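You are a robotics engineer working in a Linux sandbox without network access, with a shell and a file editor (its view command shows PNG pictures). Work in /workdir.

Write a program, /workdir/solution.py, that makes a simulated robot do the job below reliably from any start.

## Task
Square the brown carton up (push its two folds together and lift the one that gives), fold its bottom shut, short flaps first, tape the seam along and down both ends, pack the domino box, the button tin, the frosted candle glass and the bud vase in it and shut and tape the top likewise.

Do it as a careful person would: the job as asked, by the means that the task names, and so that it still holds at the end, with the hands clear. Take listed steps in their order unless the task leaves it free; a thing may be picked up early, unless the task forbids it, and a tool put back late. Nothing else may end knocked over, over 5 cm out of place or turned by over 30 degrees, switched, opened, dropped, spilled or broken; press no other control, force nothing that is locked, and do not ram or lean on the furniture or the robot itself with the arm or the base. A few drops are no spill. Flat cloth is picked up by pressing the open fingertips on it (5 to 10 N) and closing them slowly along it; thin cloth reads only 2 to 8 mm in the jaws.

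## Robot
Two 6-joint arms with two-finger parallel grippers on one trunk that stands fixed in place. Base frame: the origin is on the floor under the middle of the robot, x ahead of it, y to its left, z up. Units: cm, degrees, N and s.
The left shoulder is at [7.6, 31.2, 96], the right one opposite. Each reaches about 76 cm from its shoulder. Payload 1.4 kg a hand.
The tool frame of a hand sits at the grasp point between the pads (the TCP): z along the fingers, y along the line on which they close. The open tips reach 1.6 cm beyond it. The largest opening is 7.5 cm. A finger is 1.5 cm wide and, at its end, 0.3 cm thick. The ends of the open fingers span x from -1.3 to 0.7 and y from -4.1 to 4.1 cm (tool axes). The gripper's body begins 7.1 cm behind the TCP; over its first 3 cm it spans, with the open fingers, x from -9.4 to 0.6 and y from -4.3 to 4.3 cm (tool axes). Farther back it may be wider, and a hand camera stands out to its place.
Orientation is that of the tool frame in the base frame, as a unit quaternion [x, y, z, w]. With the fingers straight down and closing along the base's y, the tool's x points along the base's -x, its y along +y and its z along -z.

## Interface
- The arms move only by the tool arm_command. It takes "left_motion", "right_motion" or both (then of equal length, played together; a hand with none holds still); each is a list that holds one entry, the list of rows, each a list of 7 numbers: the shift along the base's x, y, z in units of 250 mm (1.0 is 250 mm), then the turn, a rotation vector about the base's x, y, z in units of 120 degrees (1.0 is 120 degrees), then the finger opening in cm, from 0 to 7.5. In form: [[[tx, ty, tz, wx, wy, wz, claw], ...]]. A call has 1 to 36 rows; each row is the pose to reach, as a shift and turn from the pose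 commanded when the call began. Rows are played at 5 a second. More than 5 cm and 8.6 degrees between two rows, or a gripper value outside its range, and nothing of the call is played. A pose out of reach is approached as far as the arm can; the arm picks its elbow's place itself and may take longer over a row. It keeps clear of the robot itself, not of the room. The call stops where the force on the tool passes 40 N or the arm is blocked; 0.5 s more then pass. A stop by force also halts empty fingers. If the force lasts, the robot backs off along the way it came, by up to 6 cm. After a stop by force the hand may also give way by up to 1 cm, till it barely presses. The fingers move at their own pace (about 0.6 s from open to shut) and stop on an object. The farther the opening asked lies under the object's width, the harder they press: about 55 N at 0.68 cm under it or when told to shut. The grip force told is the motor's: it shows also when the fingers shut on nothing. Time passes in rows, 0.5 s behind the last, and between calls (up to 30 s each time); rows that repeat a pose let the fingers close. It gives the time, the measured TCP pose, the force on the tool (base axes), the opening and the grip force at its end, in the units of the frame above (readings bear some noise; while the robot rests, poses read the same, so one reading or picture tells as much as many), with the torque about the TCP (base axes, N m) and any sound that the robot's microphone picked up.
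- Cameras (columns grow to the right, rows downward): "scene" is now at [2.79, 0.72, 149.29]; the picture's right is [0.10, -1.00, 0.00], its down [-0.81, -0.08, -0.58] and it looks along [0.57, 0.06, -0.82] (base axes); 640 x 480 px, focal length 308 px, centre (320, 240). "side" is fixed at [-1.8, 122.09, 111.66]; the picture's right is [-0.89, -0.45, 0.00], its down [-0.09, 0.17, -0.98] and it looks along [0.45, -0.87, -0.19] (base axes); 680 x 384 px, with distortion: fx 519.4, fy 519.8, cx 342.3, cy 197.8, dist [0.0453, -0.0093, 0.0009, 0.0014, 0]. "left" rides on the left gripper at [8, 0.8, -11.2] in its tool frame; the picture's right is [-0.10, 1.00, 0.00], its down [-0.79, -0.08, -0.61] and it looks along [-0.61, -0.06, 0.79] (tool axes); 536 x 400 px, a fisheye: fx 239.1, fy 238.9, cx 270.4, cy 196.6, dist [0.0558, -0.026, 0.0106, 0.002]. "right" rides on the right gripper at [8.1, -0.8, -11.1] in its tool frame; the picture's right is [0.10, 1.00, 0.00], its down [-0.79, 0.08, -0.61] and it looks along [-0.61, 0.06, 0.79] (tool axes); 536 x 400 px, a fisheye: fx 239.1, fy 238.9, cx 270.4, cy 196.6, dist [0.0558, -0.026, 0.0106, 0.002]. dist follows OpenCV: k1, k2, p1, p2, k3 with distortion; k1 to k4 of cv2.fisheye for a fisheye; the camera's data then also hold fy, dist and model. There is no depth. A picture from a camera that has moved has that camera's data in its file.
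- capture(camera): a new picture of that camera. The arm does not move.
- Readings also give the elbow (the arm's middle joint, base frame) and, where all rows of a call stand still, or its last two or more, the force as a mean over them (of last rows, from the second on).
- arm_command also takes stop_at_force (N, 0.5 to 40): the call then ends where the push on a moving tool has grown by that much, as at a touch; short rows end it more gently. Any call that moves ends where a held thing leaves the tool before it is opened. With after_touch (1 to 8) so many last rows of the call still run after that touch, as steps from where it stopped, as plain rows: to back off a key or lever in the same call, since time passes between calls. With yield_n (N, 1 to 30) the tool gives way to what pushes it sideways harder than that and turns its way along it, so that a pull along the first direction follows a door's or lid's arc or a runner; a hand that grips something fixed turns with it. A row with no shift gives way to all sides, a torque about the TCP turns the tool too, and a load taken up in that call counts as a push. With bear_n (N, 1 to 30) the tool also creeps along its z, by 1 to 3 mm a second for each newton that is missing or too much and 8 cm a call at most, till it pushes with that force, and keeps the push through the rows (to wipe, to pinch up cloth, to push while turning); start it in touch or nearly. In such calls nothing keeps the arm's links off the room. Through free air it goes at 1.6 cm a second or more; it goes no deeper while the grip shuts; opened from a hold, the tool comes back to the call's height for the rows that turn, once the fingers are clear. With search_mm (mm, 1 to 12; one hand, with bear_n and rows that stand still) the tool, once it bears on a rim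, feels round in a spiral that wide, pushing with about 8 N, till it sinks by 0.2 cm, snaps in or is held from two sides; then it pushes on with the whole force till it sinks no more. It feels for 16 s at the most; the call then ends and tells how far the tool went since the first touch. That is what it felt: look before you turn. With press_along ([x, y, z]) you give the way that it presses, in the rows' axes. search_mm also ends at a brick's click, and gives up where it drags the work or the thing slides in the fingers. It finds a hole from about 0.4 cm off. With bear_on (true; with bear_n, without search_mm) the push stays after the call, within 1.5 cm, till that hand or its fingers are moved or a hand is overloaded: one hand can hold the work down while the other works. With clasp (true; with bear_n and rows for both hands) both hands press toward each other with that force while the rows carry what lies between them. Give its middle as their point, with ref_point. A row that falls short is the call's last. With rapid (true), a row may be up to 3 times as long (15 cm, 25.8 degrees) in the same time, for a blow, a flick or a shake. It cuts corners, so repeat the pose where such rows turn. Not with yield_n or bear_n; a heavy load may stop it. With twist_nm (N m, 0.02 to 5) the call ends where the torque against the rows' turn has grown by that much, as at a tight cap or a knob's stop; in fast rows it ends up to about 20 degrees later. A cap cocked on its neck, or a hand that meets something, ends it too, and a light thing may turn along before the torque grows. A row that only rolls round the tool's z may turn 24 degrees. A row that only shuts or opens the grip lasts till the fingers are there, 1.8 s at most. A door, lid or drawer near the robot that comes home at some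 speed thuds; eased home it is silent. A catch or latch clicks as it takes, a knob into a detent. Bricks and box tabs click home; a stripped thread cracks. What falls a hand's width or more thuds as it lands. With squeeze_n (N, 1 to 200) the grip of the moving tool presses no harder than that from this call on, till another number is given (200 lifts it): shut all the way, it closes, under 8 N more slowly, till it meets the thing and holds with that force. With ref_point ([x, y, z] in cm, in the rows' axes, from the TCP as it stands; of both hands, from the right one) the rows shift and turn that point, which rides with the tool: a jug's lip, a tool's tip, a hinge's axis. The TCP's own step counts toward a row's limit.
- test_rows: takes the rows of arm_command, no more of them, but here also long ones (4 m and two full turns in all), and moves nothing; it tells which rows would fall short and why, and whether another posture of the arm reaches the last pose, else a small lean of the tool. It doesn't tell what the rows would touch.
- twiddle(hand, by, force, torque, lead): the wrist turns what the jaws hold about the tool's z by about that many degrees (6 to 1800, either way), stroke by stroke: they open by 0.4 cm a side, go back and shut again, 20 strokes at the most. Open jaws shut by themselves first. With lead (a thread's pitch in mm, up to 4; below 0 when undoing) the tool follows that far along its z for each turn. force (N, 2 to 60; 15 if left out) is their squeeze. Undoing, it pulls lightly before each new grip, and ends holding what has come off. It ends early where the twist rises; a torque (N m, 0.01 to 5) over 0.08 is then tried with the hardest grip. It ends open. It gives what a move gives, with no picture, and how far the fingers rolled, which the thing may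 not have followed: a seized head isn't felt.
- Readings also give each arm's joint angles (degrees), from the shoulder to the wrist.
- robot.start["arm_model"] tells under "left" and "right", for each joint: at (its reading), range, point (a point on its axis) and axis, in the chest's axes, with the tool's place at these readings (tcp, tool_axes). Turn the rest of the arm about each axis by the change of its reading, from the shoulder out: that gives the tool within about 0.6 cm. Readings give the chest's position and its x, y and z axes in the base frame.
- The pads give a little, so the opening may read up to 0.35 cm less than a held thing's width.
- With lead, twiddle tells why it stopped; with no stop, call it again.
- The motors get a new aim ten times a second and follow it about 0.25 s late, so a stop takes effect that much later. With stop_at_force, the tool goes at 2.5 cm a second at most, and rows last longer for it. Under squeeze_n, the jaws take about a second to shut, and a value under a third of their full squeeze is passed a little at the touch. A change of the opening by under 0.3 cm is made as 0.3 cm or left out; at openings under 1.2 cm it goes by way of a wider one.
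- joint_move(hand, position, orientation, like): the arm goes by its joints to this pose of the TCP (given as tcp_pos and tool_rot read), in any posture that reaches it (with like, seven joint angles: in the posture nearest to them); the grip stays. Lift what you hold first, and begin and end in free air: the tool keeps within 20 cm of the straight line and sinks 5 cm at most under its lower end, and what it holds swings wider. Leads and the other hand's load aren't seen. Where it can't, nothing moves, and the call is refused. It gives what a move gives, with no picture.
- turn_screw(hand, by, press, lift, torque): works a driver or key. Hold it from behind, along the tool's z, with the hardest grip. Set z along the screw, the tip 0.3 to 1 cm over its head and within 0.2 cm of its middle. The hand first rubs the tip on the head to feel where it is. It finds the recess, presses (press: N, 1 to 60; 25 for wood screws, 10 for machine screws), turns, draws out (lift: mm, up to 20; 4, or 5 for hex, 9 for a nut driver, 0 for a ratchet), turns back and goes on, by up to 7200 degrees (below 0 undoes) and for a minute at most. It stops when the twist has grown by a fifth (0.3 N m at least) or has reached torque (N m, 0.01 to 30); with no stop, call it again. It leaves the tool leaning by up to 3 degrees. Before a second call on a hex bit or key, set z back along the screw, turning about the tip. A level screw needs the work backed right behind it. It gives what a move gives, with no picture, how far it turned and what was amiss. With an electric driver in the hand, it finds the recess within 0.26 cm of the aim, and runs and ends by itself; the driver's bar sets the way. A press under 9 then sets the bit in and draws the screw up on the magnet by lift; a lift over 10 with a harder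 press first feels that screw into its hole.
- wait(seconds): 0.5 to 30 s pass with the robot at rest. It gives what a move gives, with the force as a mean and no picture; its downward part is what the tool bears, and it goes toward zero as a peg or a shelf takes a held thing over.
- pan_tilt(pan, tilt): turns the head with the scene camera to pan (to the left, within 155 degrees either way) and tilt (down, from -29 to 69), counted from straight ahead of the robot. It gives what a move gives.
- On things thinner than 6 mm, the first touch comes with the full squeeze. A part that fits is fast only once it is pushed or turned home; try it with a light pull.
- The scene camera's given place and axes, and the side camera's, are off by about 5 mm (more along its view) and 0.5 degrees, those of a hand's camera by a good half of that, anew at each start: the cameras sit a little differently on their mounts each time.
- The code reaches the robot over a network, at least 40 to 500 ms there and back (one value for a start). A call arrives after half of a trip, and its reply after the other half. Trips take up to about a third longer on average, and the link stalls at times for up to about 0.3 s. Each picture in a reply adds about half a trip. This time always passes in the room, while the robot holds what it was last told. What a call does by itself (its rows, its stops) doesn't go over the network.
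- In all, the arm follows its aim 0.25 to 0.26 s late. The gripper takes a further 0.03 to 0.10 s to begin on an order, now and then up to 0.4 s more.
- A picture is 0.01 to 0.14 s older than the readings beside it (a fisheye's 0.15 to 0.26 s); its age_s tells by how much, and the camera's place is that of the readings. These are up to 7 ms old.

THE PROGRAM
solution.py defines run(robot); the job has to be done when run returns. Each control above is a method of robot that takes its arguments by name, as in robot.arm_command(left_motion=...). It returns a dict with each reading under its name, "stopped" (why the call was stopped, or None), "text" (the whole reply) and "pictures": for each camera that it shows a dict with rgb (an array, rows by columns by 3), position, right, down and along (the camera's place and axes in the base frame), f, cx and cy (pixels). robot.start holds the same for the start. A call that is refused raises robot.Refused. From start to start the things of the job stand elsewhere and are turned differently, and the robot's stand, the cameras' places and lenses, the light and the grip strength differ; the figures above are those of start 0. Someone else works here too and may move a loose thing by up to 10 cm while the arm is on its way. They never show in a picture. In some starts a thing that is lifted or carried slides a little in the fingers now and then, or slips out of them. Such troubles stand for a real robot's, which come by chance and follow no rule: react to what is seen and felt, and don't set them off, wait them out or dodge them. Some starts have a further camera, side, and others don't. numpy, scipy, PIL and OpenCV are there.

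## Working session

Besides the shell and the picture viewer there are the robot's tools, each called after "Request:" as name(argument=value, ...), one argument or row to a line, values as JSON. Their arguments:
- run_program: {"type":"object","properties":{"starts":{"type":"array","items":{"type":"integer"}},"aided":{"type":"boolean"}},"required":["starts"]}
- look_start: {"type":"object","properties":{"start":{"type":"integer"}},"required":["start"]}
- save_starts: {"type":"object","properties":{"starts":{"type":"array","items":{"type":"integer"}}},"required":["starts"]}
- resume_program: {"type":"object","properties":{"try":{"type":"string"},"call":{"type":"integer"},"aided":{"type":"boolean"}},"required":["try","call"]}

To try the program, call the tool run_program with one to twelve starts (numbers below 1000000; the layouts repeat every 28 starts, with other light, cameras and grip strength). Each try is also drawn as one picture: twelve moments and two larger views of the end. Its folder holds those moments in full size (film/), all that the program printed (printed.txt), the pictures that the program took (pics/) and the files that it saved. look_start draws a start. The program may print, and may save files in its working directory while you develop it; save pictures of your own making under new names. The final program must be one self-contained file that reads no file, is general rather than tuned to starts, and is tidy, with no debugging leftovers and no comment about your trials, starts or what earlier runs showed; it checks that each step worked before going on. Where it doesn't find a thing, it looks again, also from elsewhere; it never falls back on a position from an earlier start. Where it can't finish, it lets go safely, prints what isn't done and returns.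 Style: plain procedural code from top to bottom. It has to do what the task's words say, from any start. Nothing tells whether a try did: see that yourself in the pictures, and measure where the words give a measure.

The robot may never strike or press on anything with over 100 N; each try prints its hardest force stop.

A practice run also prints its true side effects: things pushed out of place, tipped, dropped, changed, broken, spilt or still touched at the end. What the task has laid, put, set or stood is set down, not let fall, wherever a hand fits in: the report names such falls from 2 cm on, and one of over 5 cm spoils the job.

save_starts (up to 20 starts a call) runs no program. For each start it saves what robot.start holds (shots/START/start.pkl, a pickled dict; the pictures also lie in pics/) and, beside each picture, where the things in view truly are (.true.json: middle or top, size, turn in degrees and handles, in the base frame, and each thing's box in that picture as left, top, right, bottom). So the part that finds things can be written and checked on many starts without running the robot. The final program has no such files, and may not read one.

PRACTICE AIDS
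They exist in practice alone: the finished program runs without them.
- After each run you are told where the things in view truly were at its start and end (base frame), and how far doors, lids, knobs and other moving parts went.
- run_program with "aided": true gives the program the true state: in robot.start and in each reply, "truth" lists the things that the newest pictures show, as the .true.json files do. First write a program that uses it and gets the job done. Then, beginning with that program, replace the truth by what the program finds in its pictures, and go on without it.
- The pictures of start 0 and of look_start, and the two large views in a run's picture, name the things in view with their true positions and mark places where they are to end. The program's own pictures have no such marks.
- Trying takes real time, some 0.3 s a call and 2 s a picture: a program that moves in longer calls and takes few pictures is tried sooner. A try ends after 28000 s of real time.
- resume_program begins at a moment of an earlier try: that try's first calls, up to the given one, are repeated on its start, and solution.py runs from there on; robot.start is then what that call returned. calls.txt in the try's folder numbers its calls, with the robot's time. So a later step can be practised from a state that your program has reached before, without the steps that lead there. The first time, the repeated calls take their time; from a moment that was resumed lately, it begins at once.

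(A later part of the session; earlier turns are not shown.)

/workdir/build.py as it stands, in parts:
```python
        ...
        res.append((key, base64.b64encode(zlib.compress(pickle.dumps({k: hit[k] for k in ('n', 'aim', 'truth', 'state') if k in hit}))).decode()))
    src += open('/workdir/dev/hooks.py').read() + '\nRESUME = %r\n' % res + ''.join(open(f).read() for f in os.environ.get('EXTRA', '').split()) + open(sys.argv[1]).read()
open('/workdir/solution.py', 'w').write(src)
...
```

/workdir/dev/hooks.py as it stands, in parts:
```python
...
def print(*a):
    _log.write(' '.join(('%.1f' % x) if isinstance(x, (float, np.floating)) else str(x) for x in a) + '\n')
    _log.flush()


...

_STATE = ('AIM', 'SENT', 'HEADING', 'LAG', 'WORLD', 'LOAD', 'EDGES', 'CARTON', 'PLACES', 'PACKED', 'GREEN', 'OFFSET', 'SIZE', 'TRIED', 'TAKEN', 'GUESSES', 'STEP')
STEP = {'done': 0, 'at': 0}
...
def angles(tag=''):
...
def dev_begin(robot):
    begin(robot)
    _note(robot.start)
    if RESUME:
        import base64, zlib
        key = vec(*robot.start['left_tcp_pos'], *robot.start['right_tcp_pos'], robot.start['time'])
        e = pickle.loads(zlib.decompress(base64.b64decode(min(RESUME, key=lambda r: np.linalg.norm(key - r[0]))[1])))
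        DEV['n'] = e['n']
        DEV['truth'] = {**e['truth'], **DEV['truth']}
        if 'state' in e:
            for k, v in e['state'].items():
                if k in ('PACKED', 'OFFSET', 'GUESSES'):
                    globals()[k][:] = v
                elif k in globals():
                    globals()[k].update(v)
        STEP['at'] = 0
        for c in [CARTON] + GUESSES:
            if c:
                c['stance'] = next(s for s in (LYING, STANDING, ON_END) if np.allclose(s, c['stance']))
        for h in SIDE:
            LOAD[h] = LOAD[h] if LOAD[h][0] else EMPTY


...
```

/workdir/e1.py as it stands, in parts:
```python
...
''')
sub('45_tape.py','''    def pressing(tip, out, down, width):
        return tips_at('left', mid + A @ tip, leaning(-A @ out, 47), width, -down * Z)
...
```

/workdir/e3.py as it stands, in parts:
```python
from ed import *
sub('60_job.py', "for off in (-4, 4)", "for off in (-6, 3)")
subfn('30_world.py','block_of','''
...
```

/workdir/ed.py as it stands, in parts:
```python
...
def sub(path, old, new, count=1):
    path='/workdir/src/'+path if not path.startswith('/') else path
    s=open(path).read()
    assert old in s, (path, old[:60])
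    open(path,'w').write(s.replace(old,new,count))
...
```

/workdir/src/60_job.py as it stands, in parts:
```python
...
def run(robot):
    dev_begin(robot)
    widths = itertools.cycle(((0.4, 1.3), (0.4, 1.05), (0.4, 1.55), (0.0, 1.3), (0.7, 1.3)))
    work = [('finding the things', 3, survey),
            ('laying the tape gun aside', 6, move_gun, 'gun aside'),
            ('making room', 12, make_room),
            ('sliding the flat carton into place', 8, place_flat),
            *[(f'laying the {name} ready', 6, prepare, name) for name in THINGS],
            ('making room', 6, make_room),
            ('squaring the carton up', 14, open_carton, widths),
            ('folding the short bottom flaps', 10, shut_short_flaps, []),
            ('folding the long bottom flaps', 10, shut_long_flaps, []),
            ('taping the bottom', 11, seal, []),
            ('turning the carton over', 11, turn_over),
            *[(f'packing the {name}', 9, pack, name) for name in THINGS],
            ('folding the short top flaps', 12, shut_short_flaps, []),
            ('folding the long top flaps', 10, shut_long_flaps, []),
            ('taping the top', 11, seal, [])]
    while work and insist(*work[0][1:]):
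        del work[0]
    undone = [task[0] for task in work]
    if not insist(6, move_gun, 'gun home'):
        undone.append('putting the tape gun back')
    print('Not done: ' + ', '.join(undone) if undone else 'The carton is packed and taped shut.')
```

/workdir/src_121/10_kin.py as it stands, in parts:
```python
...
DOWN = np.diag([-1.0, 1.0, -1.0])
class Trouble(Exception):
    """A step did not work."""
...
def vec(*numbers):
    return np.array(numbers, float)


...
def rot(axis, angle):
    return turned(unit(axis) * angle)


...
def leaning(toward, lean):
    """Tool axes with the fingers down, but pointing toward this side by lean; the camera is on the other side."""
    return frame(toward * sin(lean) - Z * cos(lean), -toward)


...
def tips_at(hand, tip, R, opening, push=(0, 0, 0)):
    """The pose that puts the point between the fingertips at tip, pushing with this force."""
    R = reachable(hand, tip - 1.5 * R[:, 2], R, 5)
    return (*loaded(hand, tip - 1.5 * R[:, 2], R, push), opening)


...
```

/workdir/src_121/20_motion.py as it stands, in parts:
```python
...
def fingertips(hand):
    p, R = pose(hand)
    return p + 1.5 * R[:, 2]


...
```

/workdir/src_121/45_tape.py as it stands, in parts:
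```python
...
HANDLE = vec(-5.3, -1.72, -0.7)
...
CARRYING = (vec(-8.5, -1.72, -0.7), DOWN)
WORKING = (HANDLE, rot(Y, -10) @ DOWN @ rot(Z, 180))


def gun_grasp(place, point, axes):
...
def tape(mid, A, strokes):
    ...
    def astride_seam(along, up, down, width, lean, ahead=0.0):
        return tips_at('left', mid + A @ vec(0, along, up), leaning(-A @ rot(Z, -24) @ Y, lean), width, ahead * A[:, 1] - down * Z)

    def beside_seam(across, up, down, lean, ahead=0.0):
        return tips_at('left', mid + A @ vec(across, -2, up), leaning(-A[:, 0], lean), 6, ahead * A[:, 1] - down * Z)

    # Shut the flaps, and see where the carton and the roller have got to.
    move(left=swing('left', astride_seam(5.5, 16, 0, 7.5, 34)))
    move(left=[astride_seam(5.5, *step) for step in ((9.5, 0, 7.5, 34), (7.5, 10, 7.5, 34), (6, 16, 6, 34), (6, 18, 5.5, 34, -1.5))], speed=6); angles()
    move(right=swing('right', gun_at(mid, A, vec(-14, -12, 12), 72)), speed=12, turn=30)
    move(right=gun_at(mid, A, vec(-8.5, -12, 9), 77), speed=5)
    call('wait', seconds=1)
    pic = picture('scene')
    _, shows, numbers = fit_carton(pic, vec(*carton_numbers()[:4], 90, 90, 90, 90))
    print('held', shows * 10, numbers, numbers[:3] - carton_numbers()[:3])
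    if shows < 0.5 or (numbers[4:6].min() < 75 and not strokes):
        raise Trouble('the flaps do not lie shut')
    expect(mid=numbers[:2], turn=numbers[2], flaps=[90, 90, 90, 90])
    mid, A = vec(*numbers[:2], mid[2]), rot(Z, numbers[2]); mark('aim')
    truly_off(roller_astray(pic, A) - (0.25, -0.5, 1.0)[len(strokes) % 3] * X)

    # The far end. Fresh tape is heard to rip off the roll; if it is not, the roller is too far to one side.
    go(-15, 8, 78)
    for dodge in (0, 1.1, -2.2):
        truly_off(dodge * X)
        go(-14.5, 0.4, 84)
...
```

```bash
cd /workdir && sed -n 454,478p runs/121_start54/log.txt | cut -c1-230; sed -n 493,517p runs/121_start54/log.txt | cut -c1-230; grep -n -B9 '^held' runs/121_start54/log.txt | tail -24 | cut -c1-200
```

```text
#237 t=400 | R [ 39.7 -49.9  98.3] e[ 0.7 -0.1  0.4] r[-0. -2.  0.] F[-1. -0. -1.] g2.17  
#238 capture scene
    see 5311/0.88 (1) [47.9 -0.2 86.6] turn 77.3 shear -2.0 flaps [48.0, 49.0, 87.0, 90.0] ERR [-0. -0.  0.] 0.4 max 0.4
     wall 87.4 bot - 48 91 - [47.9 -0.1 86.6] 74.9
#239 t=404 | L [ 41.9   1.5 103.8] e[-0.  -0.  -0.1] r[-0. -0.  0.] F[-0.  0.  0.] g7.50  
#240 t=408 | L [41.5  4.4 93.5] e[ 4.6 -1.4  7. ] r[ -4. -15.   2.] F[  2.  -5. -22.] g6.25  
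     wall 87.4 bot 47 63 91 91 [47.5  0.8 86.8] 78.0
#241 t=416 | R [ 53.9 -21.4 115.8] e[-0.2 -6.2 -2.3] r[  4.  29. -20.] F[17. 23.  1.] g2.17  
#242 t=418 | R [ 54.2 -15.2 119.2] e[ 0.2 -0.   1.1] r[ 0. -3.  0.] F[-1. -0. -2.] g2.17  
#243 t=420 | R [ 56.8 -10.2 116.2] e[-0.1 -0.   0.9] r[ 0. -2.  1.] F[ 0.  0. -1.] g2.17  
#244 wait 
#245 capture scene
held 9.5 [47.6  1.7 80.1 -2.  90.  49.5 90.  90. ] [-0.3  1.9  2.8]
IN 
Trouble: the flaps do not lie shut
#246 t=426 | L [ 40.8   5.7 104.2] e[0.3 0.2 0.2] r[-0. -1.  1.] F[-1. -0. -0.] g7.48 | R [ 56.5 -12.5 116.5] e[0.3 0.1 0.5] r[-0. -2.  0.] F[-1. -1. -1.] g2.17  
#247 t=434 | R [ 43.3 -46.2 102.9] e[ 4.2  3.5 18. ] r[ -1. -12.  21.] F[ 35.   1. -55.] g2.17  
#248 t=437 | R [ 39.2 -49.5  85.3] e[0.2 0.2 0.4] r[ 1. -1. -0.] F[ 0. -1. -2.] g2.17  
#249 t=438 | R [ 39.4 -49.7  80.4] e[0.4 0.  0.5] r[ 0. -1. -0.] F[-0. -0. -2.] g2.17  
#250 t=440 | R [ 39.7 -50.   76.2] e[ 0.7 -0.3  0.5] r[ 0. -2. -0.] F[-0. -0. -2.] g2.17  
#251 t=441 | R [ 39.5 -50.2  76. ] e[ 0.4 -0.4  0.1] r[-1. -1. -0.] F[-1.  0.  0.] g2.17  
#252 t=442 | R [ 39.1 -50.   75.9] e[ 0.1 -0.3 -0. ] r[-0.  0. -0.] F[0. 0. 0.] g7.50  
#253 t=443 | R [ 39.3 -50.1  78.9] e[ 0.3 -0.4  0. ] r[-0. -0. -0.] F[-0.  0.  0.] g7.50  
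#254 t=445 | R [ 39.4 -50.  100.7] e[ 0.3 -0.3 -0.3] r[-1. -0. -1.] F[-1.  0.  1.] g7.50  
#255 t=451 | L [ 29.8  42.  106. ] e[-0.2 -0.  -0. ] r[-0.  0. -0.] F[ 0.  0. -0.] g7.48 | R [ 30.2 -42.2 106. ] e[ 0.3 -0.2 -0. ] r[-0. -0. -1.] F[-0.  0.  0.] g7.50  
#263 t=465 | R [ 40.1 -51.   98.2] e[ 0.6 -0.2  0.3] r[-0. -1. -0.] F[-1.  0. -0.] g2.17  
#264 capture scene
    see 5404/0.88 (1) [47.5  0.8 86.6] turn 78.8 shear -2.0 flaps [48.0, 49.0, 87.0, 90.0] ERR [-0.1  0.   0. ] 0.2 max 0.4
     wall 87.4 bot - 48 91 - [47.5  0.9 86.6] 76.4
#265 t=468 | L [ 41.4   2.4 103.6] e[-0.   0.  -0.3] r[ 0.  0. -0.] F[-0.  0.  1.] g7.48  
#266 t=473 | L [39.8  5.3 91.1] e[ 3.4 -1.3  4.3] r[ -4. -10.   1.] F[ -0.  -2. -14.] g5.65  
     wall 87.4 bot 46 46 126 91 [44.4 -1.  86.5] 66.3
#267 t=480 | R [ 53.7 -22.1 115.1] e[-0.2 -8.  -3. ] r[  5.  36. -25.] F[21. 27.  1.] g2.17  
#268 t=483 | R [ 54.  -14.1 118.9] e[ 0.1 -0.1  0.8] r[ 0. -2. -0.] F[-0.  0. -1.] g2.17  
#269 t=485 | R [ 56.6  -9.  116.3] e[-0.1 -0.1  1. ] r[ 1. -2.  0.] F[ 0.  0. -2.] g2.17  
#270 wait 
#271 capture scene
held 8.4 [44.9 -0.9 68.5 -2.  90.8 53.2 90.  90. ] [ -2.6  -1.7 -10.3]
IN 
Trouble: the flaps do not lie shut
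#272 t=491 | L [ 39.2   6.1 104.2] e[0.3 0.1 0.2] r[-0. -1.  0.] F[-0. -0. -0.] g7.50 | R [ 56.5 -11.4 116.8] e[ 0.3 -0.   0.8] r[ 0. -3.  1.] F[-1. -1. -1.] g2.17  
#273 t=499 | R [ 44.  -47.  102.9] e[ 4.4  3.8 18. ] r[ -2. -12.  20.] F[ 33.  -0. -52.] g2.17  
#274 t=502 | R [ 40.  -50.6  85.3] e[0.4 0.2 0.4] r[ 1. -1. -0.] F[-0. -1. -1.] g2.17  
#275 t=503 | R [ 40.1 -50.8  80.5] e[0.5 0.  0.6] r[ 1. -1. -0.] F[-0. -0. -2.] g2.17  
#276 t=505 | R [ 40.3 -51.1  76.4] e[ 0.7 -0.3  0.7] r[ 0. -2. -0.] F[-0. -0. -2.] g2.17  
#277 t=506 | R [ 40.2 -51.1  76.4] e[ 0.7 -0.3  0.3] r[-0. -2. -0.] F[-1. -0. -0.] g2.17  
#278 t=507 | R [ 39.5 -50.9  76.2] e[-0.1 -0.1  0.1] r[ 0.  1. -0.] F[ 1.  0. -1.] g7.50  
#279 t=508 | R [ 39.8 -51.1  79.1] e[ 0.2 -0.3  0. ] r[-0. -0. -0.] F[-0.  0.  0.] g7.50  
#280 t=510 | R [ 40.  -51.2 101.2] e[ 0.4 -0.4  0.2] r[-1. -1. -1.] F[-0.  1. -0.] g7.50  
#281 t=515 | L [ 29.9  41.9 105.9] e[-0.1 -0.1 -0.1] r[-0.  1. -0.] F[0. 0. 1.] g7.50 | R [ 30.2 -42.2 106. ] e[ 0.2 -0.2  0. ] r[-0. -0. -1.] F[-0.  0.  0.] g7.50  
576-#317 capture scene
577:held 5.8 [46.6  1.1 79.6 -2.  90.  52.5 90.  90. ] [0.6 1.  0.8]
--
619-     wall 87.4 bot - 48 92 - [46.3  0.  86.6] 74.9
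620-#343 t=648 | L [ 40.2   1.6 103.7] e[-0.  -0.  -0.1] r[-0. -0. -0.] F[-0.  0.  0.] g7.50  
621-#344 t=652 | L [39.7  4.1 93.6] e[ 4.3 -2.   6.8] r[ -6. -14.   1.] F[  3.  -4. -22.] g6.01  
622-     wall 87.7 bot 86 65 91 91 [46.   0.7 86.5] 78.3
623-#345 t=660 | R [ 52.9 -21.9 114.6] e[ 0.5 -6.9 -3.5] r[  5.  33. -22.] F[18. 23.  2.] g2.17  
624-#346 t=663 | R [ 52.8 -14.9 118.5] e[0.3 0.1 0.4] r[-0. -2. -0.] F[-1. -1. -1.] g2.17  
625-#347 t=665 | R [ 55.2 -10.  116.1] e[-0.1  0.1  0.8] r[ 0. -2.  0.] F[-0. -0. -1.] g2.17  
626-#348 wait 
627-#349 capture scene
628:held 8.2 [46.2  0.5 78.4 -2.  90.  90.  90.  90. ] [-0.1  0.6  0.9]
--
727-     wall 87.4 bot 49 48 91 - [44.  -0.1 86.6] 74.2
728-#406 t=761 | L [ 38.2   1.5 103.8] e[ 0.2 -0.1 -0.1] r[ 0.  0. -0.] F[-0.  0.  0.] g7.50  
729-#407 t=765 | L [37.7  2.  93.8] e[ 4.3 -4.1  6.6] r[-12. -13.   0.] F[  2.  -1. -19.] g5.55  
730-     wall 88.5 bot 90 90 91 91 [44.   0.1 86.6] 74.5
731-#408 t=773 | R [ 50.5 -19.5 116.2] e[ 0.6 -4.2 -1.9] r[  3.  22. -14.] F[12. 18.  2.] g2.17  
732-#409 t=775 | R [ 50.1 -15.3 118.6] e[ 0.2 -0.1  0.5] r[ 0. -2. -0.] F[-1. -0. -1.] g2.17  
733-#410 t=777 | R [ 52.8 -10.3 116.1] e[-0.1  0.   0.8] r[-0. -2.  0.] F[-0.  0. -1.] g2.17  
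734-#411 wait 
735-#412 capture scene
736:held 8.5 [43.9 -0.1 75.6 -2.  87.8 90.  90.  90. ] [-0.2  0.1 -0.8]
```

```bash
cd /workdir && cat > e_tmp.py <<'EOF'
from ed import *
sub('45_tape.py', """WORKING = (HANDLE, rot(Y, -10) @ DOWN @ rot(Z, 180))
""", """WORKING = (HANDLE, rot(Y, -10) @ DOWN @ rot(Z, 180))
ASIDE = -0.3 * X        # how far across the seam the left hand has to aim, as far as that has been felt
""")
sub('45_tape.py', """        return tips_at('left', mid + A @ vec(0, along, up), leaning(-A @ rot(Z, -24) @ Y, lean), width, ahead * A[:, 1] - down * Z)
""", """        return tips_at('left', mid + A @ (ASIDE + vec(0, along, up)), leaning(-A @ rot(Z, -24) @ Y, lean), width, ahead * A[:, 1] - down * Z)
""")
sub('45_tape.py', """        return tips_at('left', mid + A @ vec(across, -2, up), leaning(-A[:, 0], lean), 6, ahead * A[:, 1] - down * Z)
""", """        return tips_at('left', mid + A @ vec(across, -2, up), leaning(-A[:, 0], lean), 6, ahead * A[:, 1] - down * Z)
""")
sub('45_tape.py', """(6, 18, 5.5, 34, -1.5))], speed=6); angles()
""", """(6, 18, 5.5, 34, -1.5))], speed=6); angles()
    across, _, up = A.T @ (fingertips('left') - mid) - ASIDE
    print('press', across, up, ASIDE[0])
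    if abs(across) > 1.5 or up < 3.8:
        ASIDE[0] = np.clip(ASIDE[0] - np.sign(across), -2.3, 1.7)
        raise Trouble('a finger has slipped off its flap')
""")
sub('45_tape.py', """    if shows < 0.5 or (numbers[4:6].min() < 75 and not strokes):
        raise Trouble""", """    if shows < 0.5 or (numbers[4:6].min() < 75 and not strokes):
        ASIDE[0] = np.clip(ASIDE[0] - np.clip(across, -1, 1), -2.3, 1.7)
        raise Trouble""")
sub('60_job.py', "('taping the bottom', 11,", "('taping the bottom', 15,")
sub('60_job.py', "('taping the top', 11,", "('taping the top', 15,")
sub('/workdir/dev/hooks.py', "'GUESSES', 'STEP')", "'GUESSES', 'STEP', 'MISSED', 'ASIDE')")
sub('/workdir/dev/hooks.py', "('PACKED', 'OFFSET', 'GUESSES')", "('PACKED', 'OFFSET', 'GUESSES', 'MISSED', 'ASIDE')")
EOF
python e_tmp.py && python build.py dev/main.py && cat dev/main.py | head; ./py dryjob.py 3; cp -r src src_125
```

```text
run = guarded(run)
3 (0, 0) ok 5s se:domi se:bud  se:fros drag | 
```

Request:
run_program(
  starts=[20,25,49,54,4,21,22,26,37,41,43,47],
  aided=true,
)

```text
start 20: the program ran to its end; ended at 1866 s after 873 calls; force stops 0; side effects: none; picture: runs/125_start20/film.png
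truly, at the start (base frame, cm): brown carton middle [48.6, -13.8, 74.2], turned -81.0 degrees; domino box middle [56.6, 27.9, 75.7], turned -8.0 degrees; brown carton inside top [44.2, -14.5, 81.8], turned -81.0 degrees; button tin middle [58.5, 14.8, 75.7], turned -2.0 degrees; frosted candle glass middle [64.7, 5.1, 77.2], turned -133.0 degrees; bud vase middle [69.9, -25.3, 77.6], turned -152.0 degrees; brown carton front bottom flap middle [39.8, -15.2, 74.2], turned to 0.0 degrees (shut 90.0, open 0.0); brown carton left bottom flap middle [39.6, -11.7, 74.8], turned to 0.0 degrees (shut 90.0, open 0.0); brown carton back bottom flap middle [42.2, -30.0, 75.1], turned to 0.0 degrees (shut 90.0, open 0.0); brown carton left wall middle [48.0, -10.3, 74.8], turned to 2.0 degrees (shut 90.0, open 0.0); short shaker middle [42.5, 30.0, 76.7], turned -101.0 degrees; brown carton back wall middle [51.0, -28.6, 75.1], turned to 178.0 degrees (shut 90.0, open 0.0); brown carton left top flap middle [56.4, -9.0, 74.8], turned to 0.0 degrees (shut 90.0, open 0.0); brown carton front top flap middle [57.3, -12.4, 74.2], turned to 0.0 degrees (shut 90.0, open 0.0); brown carton back top flap middle [59.7, -27.2, 75.1], turned to 0.0 degrees (shut 90.0, open 0.0); tall shaker middle [46.5, 16.0, 78.7], turned -81.0 degrees
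truly, at the end (base frame, cm): brown carton middle [44.3, -8.8, 79.2], turned 158.0 degrees; domino box middle [51.4, 1.1, 76.4], turned -24.0 degrees; brown carton inside top [47.1, -1.6, 74.8], turned 158.0 degrees; button tin middle [47.8, -4.9, 76.3], turned -23.0 degrees; frosted candle glass middle [38.3, -1.9, 77.9], turned -17.0 degrees; bud vase middle [41.2, 5.7, 78.3], turned 1.0 degrees; short shaker middle [42.5, 30.0, 76.7], turned -101.0 degrees; tall shaker middle [45.7, 17.0, 78.7], turned -88.0 degrees; red tape gun middle [56.3, -51.8, 76.9], turned 5.0 degrees; brown carton front top flap middle [45.2, -6.4, 87.2], turned to 41.5 degrees (shut 90.0, open 0.0)
truly, parts that move: brown carton front bottom flap turns from 90 (shut) to 0 (open) degrees: 0 at the start, -9 to 90.4 on the way, 90 at the end; brown carton left bottom flap turns from 90 (shut) to 0 (open) degrees: 0 at the start, 0 to 163.8 on the way, 89.7 at the end; brown carton back bottom flap turns from 90 (shut) to 0 (open) degrees: 0 at the start, -8.4 to 90.3 on the way, 90 at the end; brown carton left wall turns from 90 (shut) to 0 (open) degrees: 2 at the start, 2 to 125.2 on the way, 88.6 at the end; brown carton back wall turns from 90 (shut) to 0 (open) degrees: 178 at the start, 54.8 to 178 on the way, 91.4 at the end; brown carton left top flap turns from 90 (shut) to 0 (open) degrees: 0 at the start, -5.6 to 134.9 on the way, 87.6 at the end; brown carton front top flap turns from 90 (shut) to 0 (open) degrees: 0 at the start, -15.5 to 90.3 on the way, 41.5 at the end; brown carton back top flap turns from 90 (shut) to 0 (open) degrees: 0 at the start, -1.9 to 90.3 on the way, 51.8 at the end
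open_carton t=168: a flap was missed
turn_over t=745: a flap was missed
pack t=858: the bud vase is not where it was
pack t=878: the bud vase was missed
seal t=1161: the flaps do not lie shut
seal t=1233: the flaps do not lie shut
seal t=1305: the flaps do not lie shut
seal t=1377: the flaps do not lie shut
seal t=1450: the flaps do not lie shut
seal t=1560: the flaps do not lie shut
seal t=1648: the flaps do not lie shut
seal t=1741: the flaps do not lie shut
seal t=1812: the flaps do not lie shut
GAVE UP seal

start 25: the program ran to its end; ended at 688 s after 412 calls; force stops 0; side effects: none; picture: runs/125_start25/film.png
truly, at the start (base frame, cm): brown carton middle [50.1, -3.2, 74.2], turned -80.0 degrees; domino box middle [65.6, 23.6, 75.7], turned 105.0 degrees; brown carton inside top [45.7, -4.0, 81.8], turned -80.0 degrees; button tin middle [52.6, 40.2, 75.7], turned 147.0 degrees; frosted candle glass middle [63.8, -30.5, 77.2], turned -110.0 degrees; bud vase middle [41.0, -33.1, 77.6], turned 114.0 degrees; brown carton back bottom flap middle [43.9, -19.5, 75.1], turned to 0.0 degrees (shut 90.0, open 0.0); brown carton front bottom flap middle [41.3, -4.7, 74.2], turned to 0.0 degrees (shut 90.0, open 0.0); brown carton left bottom flap middle [41.1, -1.2, 74.8], turned to 0.0 degrees (shut 90.0, open 0.0); short shaker middle [42.5, 35.0, 76.7], turned -101.0 degrees; brown carton back wall middle [52.6, -18.0, 75.1], turned to 178.0 degrees (shut 90.0, open 0.0); brown carton left wall middle [49.5, 0.3, 74.8], turned to 2.0 degrees (shut 90.0, open 0.0); tall shaker middle [46.5, 21.0, 78.7], turned -81.0 degrees; brown carton back top flap middle [61.4, -16.5, 75.1], turned to 0.0 degrees (shut 90.0, open 0.0); brown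 carton front top flap middle [58.8, -1.7, 74.2], turned to 0.0 degrees (shut 90.0, open 0.0); brown carton left top flap middle [57.8, 1.7, 74.8], turned to 0.0 degrees (shut 90.0, open 0.0)
truly, at the end (base frame, cm): brown carton middle [34.5, -4.9, 79.2], turned 92.0 degrees; domino box middle [46.0, -7.1, 76.4], turned 88.0 degrees; brown carton inside top [42.2, -4.6, 74.8], turned 92.0 degrees; button tin middle [38.8, -6.2, 76.3], turned 96.0 degrees; frosted candle glass middle [67.7, -35.0, 77.2], turned -95.0 degrees; bud vase middle [40.4, -42.3, 77.6], turned 99.0 degrees; short shaker middle [42.5, 35.0, 76.7], turned -101.0 degrees; brown carton left top flap middle [42.6, -15.7, 87.7], turned to -1.5 degrees (shut 90.0, open 0.0); tall shaker middle [46.5, 21.0, 78.7], turned -81.0 degrees; red tape gun middle [53.7, -45.0, 76.9], turned 12.0 degrees; brown carton left wall middle [42.6, -15.6, 79.2], turned to 88.5 degrees (shut 90.0, open 0.0); brown carton front top flap middle [34.5, -4.9, 88.1], turned to 0.1 degrees (shut 90.0, open 0.0); brown carton right top flap middle [41.7, 6.7, 87.7], turned to 1.2 degrees (shut 90.0, open 0.0)
truly, parts that move: brown carton back bottom flap turns from 90 (shut) to 0 (open) degrees: 0 at the start, -4.2 to 90.3 on the way, 90.2 at the end; brown carton front bottom flap turns from 90 (shut) to 0 (open) degrees: 0 at the start, -5.3 to 90.3 on the way, 90.2 at the end; brown carton left bottom flap turns from 90 (shut) to 0 (open) degrees: 0 at the start, 0 to 167.7 on the way, 89.9 at the end; brown carton back wall turns from 90 (shut) to 0 (open) degrees: 178 at the start, 50 to 178 on the way, 91.5 at the end; brown carton left wall turns from 90 (shut) to 0 (open) degrees: 2 at the start, 2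 to 130 on the way, 88.5 at the end; brown carton back top flap turns from 90 (shut) to 0 (open) degrees: 0 at the start, -0.1 to 4.7 on the way, 1 at the end; brown carton front top flap turns from 90 (shut) to 0 (open) degrees: 0 at the start, -1 to 4.6 on the way, 0.1 at the end; brown carton left top flap turns from 90 (shut) to 0 (open) degrees: 0 at the start, -5.4 to 2.2 on the way, -1.5 at the end
make_room t=41: the bud vase is not where it was
turn_over t=533: stopped in row 6 (right hand): the held thing left the tool; the comma
pack t=626: there is no way to take hold of the bud vase
pack t=631: there is no way to take hold of the bud vase
pack t=636: there is no way to take hold of the bud vase
pack t=640: there is no way to take hold of the bud vase
pack t=645: there is no way to take hold of the bud vase
pack t=649: there is no way to take hold of the bud vase
pack t=654: there is no way to take hold of the bud vase
pack t=659: there is no way to take hold of the bud vase
pack t=663: there is no way to take hold of the bud vase
GAVE UP pack

start 49: the program ran to its end; ended at 801 s after 463 calls; force stops 0; side effects: none; picture: runs/125_start49/film.png
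truly, at the start (base frame, cm): domino box middle [38.8, 24.7, 75.7], turned 98.0 degrees; brown carton inside top [30.1, 5.0, 81.8], turned -84.0 degrees; button tin middle [56.6, -3.7, 75.7], turned 161.0 degrees; frosted candle glass middle [59.2, -23.2, 77.2], turned 133.0 degrees; bud vase middle [29.1, -25.7, 77.6], turned -125.0 degrees; tall shaker middle [31.5, 26.0, 78.7], turned -81.0 degrees; brown carton back bottom flap middle [27.3, -10.4, 75.1], turned to 0.0 degrees (shut 90.0, open 0.0); brown carton back wall middle [36.1, -9.5, 75.1], turned to 178.0 degrees (shut 90.0, open 0.0); brown carton left wall middle [34.1, 8.9, 74.8], turned to 2.0 degrees (shut 90.0, open 0.0); brown carton left bottom flap middle [25.7, 8.0, 74.8], turned to 0.0 degrees (shut 90.0, open 0.0); brown carton front bottom flap middle [25.7, 4.5, 74.2], turned to 0.0 degrees (shut 90.0, open 0.0); brown carton left top flap middle [42.6, 9.9, 74.8], turned to 0.0 degrees (shut 90.0, open 0.0); brown carton back top flap middle [44.9, -8.5, 75.1], turned to 0.0 degrees (shut 90.0, open 0.0); brown carton front top flap middle [43.3, 6.4, 74.2], turned to 0.0 degrees (shut 90.0, open 0.0); short shaker middle [27.5, 40.0, 76.7], turned -101.0 degrees; red tape gun middle [39.9, -40.8, 76.9], turned 6.0 degrees
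truly, at the end (base frame, cm): brown carton middle [47.7, -9.8, 86.6], turned -2.0 degrees; domino box middle [49.1, 33.7, 75.7], turned -172.0 degrees; brown carton inside top [47.9, -2.2, 91.1], turned -2.0 degrees; button tin middle [46.0, 45.2, 75.7], turned -155.0 degrees; frosted candle glass middle [61.0, -50.3, 77.2], turned 63.0 degrees; bud vase middle [66.5, -32.3, 77.6], turned 135.0 degrees; short shaker middle [27.5, 40.0, 76.7], turned -101.0 degrees; tall shaker middle [31.5, 26.0, 78.7], turned -81.0 degrees; red tape gun middle [40.0, -40.3, 76.9], turned 6.0 degrees; brown carton front bottom flap middle [47.8, -6.0, 91.7], turned to 90.2 degrees (shut 90.0, open 0.0); brown carton left bottom flap middle [40.8, -2.1, 91.3], turned to 90.2 degrees (shut 90.0, open 0.0); brown carton back wall middle [48.7, 5.5, 86.6], turned to 92.0 degrees (shut 90.0, open 0.0)
truly, parts that move: brown carton back bottom flap turns from 90 (shut) to 0 (open) degrees: 0 at the start, -7.5 to 90.3 on the way, 89.8 at the end; brown carton back wall turns from 90 (shut) to 0 (open) degrees: 178 at the start, 51.8 to 178 on the way, 92 at the end; brown carton left wall turns from 90 (shut) to 0 (open) degrees: 2 at the start, 2 to 128.2 on the way, 88 at the end; brown carton left bottom flap turns from 90 (shut) to 0 (open) degrees: 0 at the start, -2.4 to 172 on the way, 90.2 at the end; brown carton front bottom flap turns from 90 (shut) to 0 (open) degrees: 0 at the start, -2.6 to 90.5 on the way, 90.2 at the end; brown carton left top flap turns from 90 (shut) to 0 (open) degrees: 0 at the start, -1.4 to 4.7 on the way, 1.3 at the end; brown carton back top flap turns from 90 (shut) to 0 (open) degrees: 0 at the start, -2.2 to 4.8 on the way, 1.1 at the end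; brown carton front top flap turns from 90 (shut) to 0 (open) degrees: 0 at the start, -0.4 to 6.2 on the way, 1.1 at the end
make_room t=130: the frosted candle glass is not where it was
turn_over t=591: stopped in row 1 (right hand): the held thing left the tool; the comma
turn_over t=676: stopped in row 6 (right hand): the held thing left the tool; the comma
turn_over t=687: stopped in row 16 (left hand): the arm was blocked (hand on something 
turn_over t=722: stopped in row 7 (left hand): the held thing left the tool; the comman
GAVE UP turn_over
move_gun t=776: stopped in row 1 (right hand): the held thing left the tool; the comma

start 54: the program ran to its end; ended at 760 s after 488 calls; force stops 0; side effects: none; picture: runs/125_start54/film.png
truly, at the start (base frame, cm): domino box middle [60.6, 24.4, 75.7], turned 113.0 degrees; brown carton inside top [35.5, 2.1, 81.8], turned -73.0 degrees; button tin middle [66.3, 4.5, 75.7], turned 160.0 degrees; frosted candle glass middle [43.1, -25.7, 77.2], turned 138.0 degrees; bud vase middle [65.0, -12.4, 77.6], turned -91.0 degrees; brown carton back bottom flap middle [35.7, -13.5, 75.1], turned to 0.0 degrees (shut 90.0, open 0.0); brown carton left bottom flap middle [30.6, 4.3, 74.8], turned to 0.0 degrees (shut 90.0, open 0.0); brown carton left wall middle [38.7, 6.8, 74.8], turned to 2.0 degrees (shut 90.0, open 0.0); brown carton front bottom flap middle [31.2, 0.8, 74.2], turned to 0.0 degrees (shut 90.0, open 0.0); tall shaker middle [41.5, 26.0, 78.7], turned -81.0 degrees; brown carton back wall middle [44.2, -10.9, 75.1], turned to 178.0 degrees (shut 90.0, open 0.0); brown carton left top flap middle [46.8, 9.3, 74.8], turned to 0.0 degrees (shut 90.0, open 0.0); brown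 carton front top flap middle [48.2, 6.1, 74.2], turned to 0.0 degrees (shut 90.0, open 0.0); brown carton back top flap middle [52.7, -8.2, 75.1], turned to 0.0 degrees (shut 90.0, open 0.0); short shaker middle [37.5, 40.0, 76.7], turned -101.0 degrees; red tape gun middle [49.9, -40.8, 76.9], turned 6.0 degrees
truly, at the end (base frame, cm): brown carton middle [37.0, -3.4, 79.2], turned 89.0 degrees; domino box middle [47.8, -5.5, 76.4], turned 89.0 degrees; brown carton inside top [44.6, -3.6, 74.8], turned 89.0 degrees; button tin middle [40.7, -4.1, 76.3], turned 94.0 degrees; frosted candle glass middle [63.5, -31.5, 77.2], turned 157.0 degrees; bud vase middle [65.0, -12.4, 77.6], turned -91.0 degrees; short shaker middle [37.5, 40.0, 76.7], turned -101.0 degrees; tall shaker middle [41.5, 26.0, 78.7], turned -81.0 degrees; brown carton left top flap middle [44.4, -14.7, 87.7], turned to -1.4 degrees (shut 90.0, open 0.0); red tape gun middle [50.4, -41.5, 76.9], turned 5.0 degrees; brown carton left wall middle [44.4, -14.6, 79.2], turned to 88.8 degrees (shut 90.0, open 0.0); brown carton right top flap middle [44.9, 7.8, 87.7], turned to -1.5 degrees (shut 90.0, open 0.0); brown carton front top flap middle [36.9, -3.4, 88.1], turned to -0.1 degrees (shut 90.0, open 0.0)
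truly, parts that move: brown carton back bottom flap turns from 90 (shut) to 0 (open) degrees: 0 at the start, -7.5 to 90.5 on the way, 90.3 at the end; brown carton left bottom flap turns from 90 (shut) to 0 (open) degrees: 0 at the start, -1.1 to 170.4 on the way, 90 at the end; brown carton left wall turns from 90 (shut) to 0 (open) degrees: 2 at the start, 2 to 128.5 on the way, 88.8 at the end; brown carton front bottom flap turns from 90 (shut) to 0 (open) degrees: 0 at the start, -5 to 90.5 on the way, 90.3 at the end; brown carton back wall turns from 90 (shut) to 0 (open) degrees: 178 at the start, 51.5 to 178 on the way, 91.2 at the end; brown carton left top flap turns from 90 (shut) to 0 (open) degrees: 0 at the start, -5.6 to 1.1 on the way, -1.4 at the end; brown carton front top flap turns from 90 (shut) to 0 (open) degrees: 0 at the start, -1.2 to 4.8 on the way, -0.1 at the end; brown carton back top flap turns from 90 (shut) to 0 (open) degrees: 0 at the start, -1.1 to 8.1 on the way, 0.2 at the end
pack t=633: not found: bud vase
pack t=646: not found: bud vase
pack t=658: not found: bud vase
pack t=671: not found: bud vase
pack t=684: not found: bud vase
pack t=696: not found: bud vase
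pack t=710: not found: bud vase
pack t=722: not found: bud vase
pack t=735: not found: bud vase
GAVE UP pack

start 4: the program ran to its end; ended at 1244 s after 699 calls; force stops 0; side effects: none; picture: runs/125_start4/film.png
truly, at the start (base frame, cm): brown carton middle [30.2, -5.4, 74.2], turned -66.0 degrees; domino box middle [64.3, 27.1, 75.7], turned 155.0 degrees; brown carton inside top [26.2, -7.2, 81.8], turned -66.0 degrees; button tin middle [54.3, 15.8, 75.7], turned -42.0 degrees; frosted candle glass middle [53.7, -10.8, 77.2], turned -112.0 degrees; bud vase middle [56.2, -21.0, 77.6], turned 88.0 degrees; short shaker middle [27.5, 40.0, 76.7], turned -101.0 degrees; tall shaker middle [31.5, 26.0, 78.7], turned -81.0 degrees; red tape gun middle [39.9, -40.8, 76.9], turned 6.0 degrees; brown carton back bottom flap middle [28.3, -22.7, 75.1], turned to 0.0 degrees (shut 90.0, open 0.0); brown carton back wall middle [36.4, -19.1, 75.1], turned to 178.0 degrees (shut 90.0, open 0.0); brown carton right top flap middle [45.6, -18.8, 74.4], turned to -0.0 degrees (shut 90.0, open 0.0); brown carton back top flap middle [44.5, -15.4, 75.1], turned to 0.0 degrees (shut 90.0, open 0.0); brown carton front bottom flap middle [22.1, -9.0, 74.2], turned to 0.0 degrees (shut 90.0, open 0.0)
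truly, at the end (base frame, cm): brown carton middle [42.5, -2.8, 79.2], turned 171.0 degrees; domino box middle [45.1, 7.8, 76.4], turned 167.0 degrees; brown carton inside top [43.7, 4.7, 74.8], turned 171.0 degrees; button tin middle [44.0, 1.5, 76.3], turned -6.0 degrees; frosted candle glass middle [37.1, 2.8, 77.9], turned -48.0 degrees; bud vase middle [36.7, 10.4, 78.3], turned 121.0 degrees; short shaker middle [27.5, 40.0, 76.7], turned -101.0 degrees; tall shaker middle [31.5, 26.0, 78.7], turned -81.0 degrees; red tape gun middle [40.3, -41.0, 76.9], turned 5.0 degrees; brown carton back top flap middle [44.0, 8.6, 84.3], turned to 90.3 degrees (shut 90.0, open 0.0); brown carton right top flap middle [36.3, 6.1, 83.9], turned to 90.0 degrees (shut 90.0, open 0.0); brown carton back wall middle [44.7, 12.4, 79.2], turned to 91.4 degrees (shut 90.0, open 0.0); brown carton right wall middle [32.5, 6.6, 79.2], turned to 88.6 degrees (shut 90.0, open 0.0)
truly, parts that move: brown carton back bottom flap turns from 90 (shut) to 0 (open) degrees: 0 at the start, -7.5 to 90.5 on the way, 90 at the end; brown carton back wall turns from 90 (shut) to 0 (open) degrees: 178 at the start, 51.8 to 178 on the way, 91.4 at the end; brown carton right top flap turns from 90 (shut) to 0 (open) degrees: -0 at the start, -0.3 to 109.5 on the way, 90 at the end; brown carton back top flap turns from 90 (shut) to 0 (open) degrees: 0 at the start, -4.5 to 90.3 on the way, 90.3 at the end; brown carton front bottom flap turns from 90 (shut) to 0 (open) degrees: 0 at the start, -6.2 to 90.6 on the way, 90 at the end; brown carton left top flap turns from 90 (shut) to 0 (open) degrees: 0 at the start, -5.6 to 138.5 on the way, 90 at the end; brown carton front top flap turns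 from 90 (shut) to 0 (open) degrees: 0 at the start, -7 to 90.4 on the way, 90.2 at the end; brown carton left wall turns from 90 (shut) to 0 (open) degrees: 2 at the start, 2 to 128.2 on the way, 88.6 at the end
make_room t=43: the button tin is not where it was
make_room t=116: the frosted candle glass is not where it was
shut_long_flaps t=430: a flap is stuck
shut_long_flaps t=458: a flap is stuck
shut_long_flaps t=486: a flap is stuck
pack t=758: the domino box is not where it was

start 21: the program ran to its end; ended at 1614 s after 838 calls; force stops 0; side effects: none; picture: runs/125_start21/film.png
truly, at the start (base frame, cm): brown carton middle [34.5, 5.5, 74.2], turned -84.0 degrees; domino box middle [38.8, 24.7, 75.7], turned 98.0 degrees; brown carton inside top [30.1, 5.0, 81.8], turned -84.0 degrees; button tin middle [56.6, -3.7, 75.7], turned 161.0 degrees; frosted candle glass middle [59.2, -23.2, 77.2], turned 133.0 degrees; bud vase middle [29.1, -25.7, 77.6], turned -125.0 degrees; brown carton left wall middle [34.1, 8.9, 74.8], turned to 2.0 degrees (shut 90.0, open 0.0); brown carton left bottom flap middle [25.7, 8.0, 74.8], turned to 0.0 degrees (shut 90.0, open 0.0); tall shaker middle [31.5, 26.0, 78.7], turned -81.0 degrees; brown carton left top flap middle [42.6, 9.9, 74.8], turned to 0.0 degrees (shut 90.0, open 0.0); brown carton front bottom flap middle [25.7, 4.5, 74.2], turned to 0.0 degrees (shut 90.0, open 0.0); brown carton front top flap middle [43.3, 6.4, 74.2], turned to 0.0 degrees (shut 90.0, open 0.0); brown carton back bottom flap middle [27.3, -10.4, 75.1], turned to 0.0 degrees (shut 90.0, open 0.0); brown carton back wall middle [36.1, -9.5, 75.1], turned to 178.0 degrees (shut 90.0, open 0.0);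 brown carton back top flap middle [44.9, -8.5, 75.1], turned to 0.0 degrees (shut 90.0, open 0.0); short shaker middle [27.5, 40.0, 76.7], turned -101.0 degrees
truly, at the end (base frame, cm): brown carton middle [41.9, -4.9, 79.2], turned 167.0 degrees; domino box middle [45.4, 6.1, 76.4], turned 168.0 degrees; brown carton inside top [43.6, 2.6, 74.8], turned 167.0 degrees; button tin middle [43.6, -0.7, 76.3], turned 174.0 degrees; frosted candle glass middle [36.1, 1.2, 77.9], turned -174.0 degrees; bud vase middle [36.0, 9.3, 78.3], turned 155.0 degrees; short shaker middle [27.5, 40.0, 76.7], turned -101.0 degrees; tall shaker middle [31.5, 26.0, 78.7], turned -81.0 degrees; brown carton back top flap middle [44.3, 7.4, 86.8], turned to 49.2 degrees (shut 90.0, open 0.0); brown carton right top flap middle [36.3, 4.4, 84.0], turned to 88.0 degrees (shut 90.0, open 0.0); brown carton back wall middle [45.0, 10.2, 79.2], turned to 91.4 degrees (shut 90.0, open 0.0); red tape gun middle [61.7, -31.6, 76.7], turned 129.0 degrees; brown carton right wall middle [32.5, 5.2, 79.2], turned to 88.6 degrees (shut 90.0, open 0.0)
truly, parts that move: brown carton left wall turns from 90 (shut) to 0 (open) degrees: 2 at the start, 2 to 129.5 on the way, 88.6 at the end; brown carton left bottom flap turns from 90 (shut) to 0 (open) degrees: 0 at the start, -0.7 to 172 on the way, 89.7 at the end; brown carton left top flap turns from 90 (shut) to 0 (open) degrees: 0 at the start, -5.5 to 141.5 on the way, 88.2 at the end; brown carton front bottom flap turns from 90 (shut) to 0 (open) degrees: 0 at the start, -4.1 to 90.5 on the way, 90 at the end; brown carton front top flap turns from 90 (shut) to 0 (open) degrees: 0 at the start, -13.6 to 90.3 on the way, 53 at the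 end; brown carton back bottom flap turns from 90 (shut) to 0 (open) degrees: 0 at the start, -7.8 to 90.4 on the way, 90 at the end; brown carton back wall turns from 90 (shut) to 0 (open) degrees: 178 at the start, 50.5 to 178 on the way, 91.4 at the end; brown carton back top flap turns from 90 (shut) to 0 (open) degrees: 0 at the start, -1.6 to 90.3 on the way, 49.2 at the end
make_room t=120: the bud vase is not where it was
make_room t=136: the frosted candle glass is not where it was
prepare t=251: stopped in row 7 (left hand): the held thing left the tool; the comman
seal t=1231: the flaps do not lie shut
seal t=1305: the flaps do not lie shut
seal t=1336: not found: tape gun
seal t=1354: not found: tape gun
seal t=1370: not found: tape gun
seal t=1388: not found: tape gun
seal t=1405: not found: tape gun
seal t=1422: not found: tape gun
seal t=1439: not found: tape gun
seal t=1456: not found: tape gun
seal t=1473: not found: tape gun
seal t=1490: not found: tape gun
seal t=1507: not found: tape gun
GAVE UP seal
move_gun t=1523: not found: tape gun
move_gun t=1540: not found: tape gun
move_gun t=1557: not found: tape gun
move_gun t=1574: not found: tape gun
move_gun t=1591: not found: tape gun
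move_gun t=1608: not found: tape gun
GAVE UP move_gun

start 22: the program ran to its end; ended at 1215 s after 674 calls; force stops 0; side effects: none; picture: runs/125_start22/film.png
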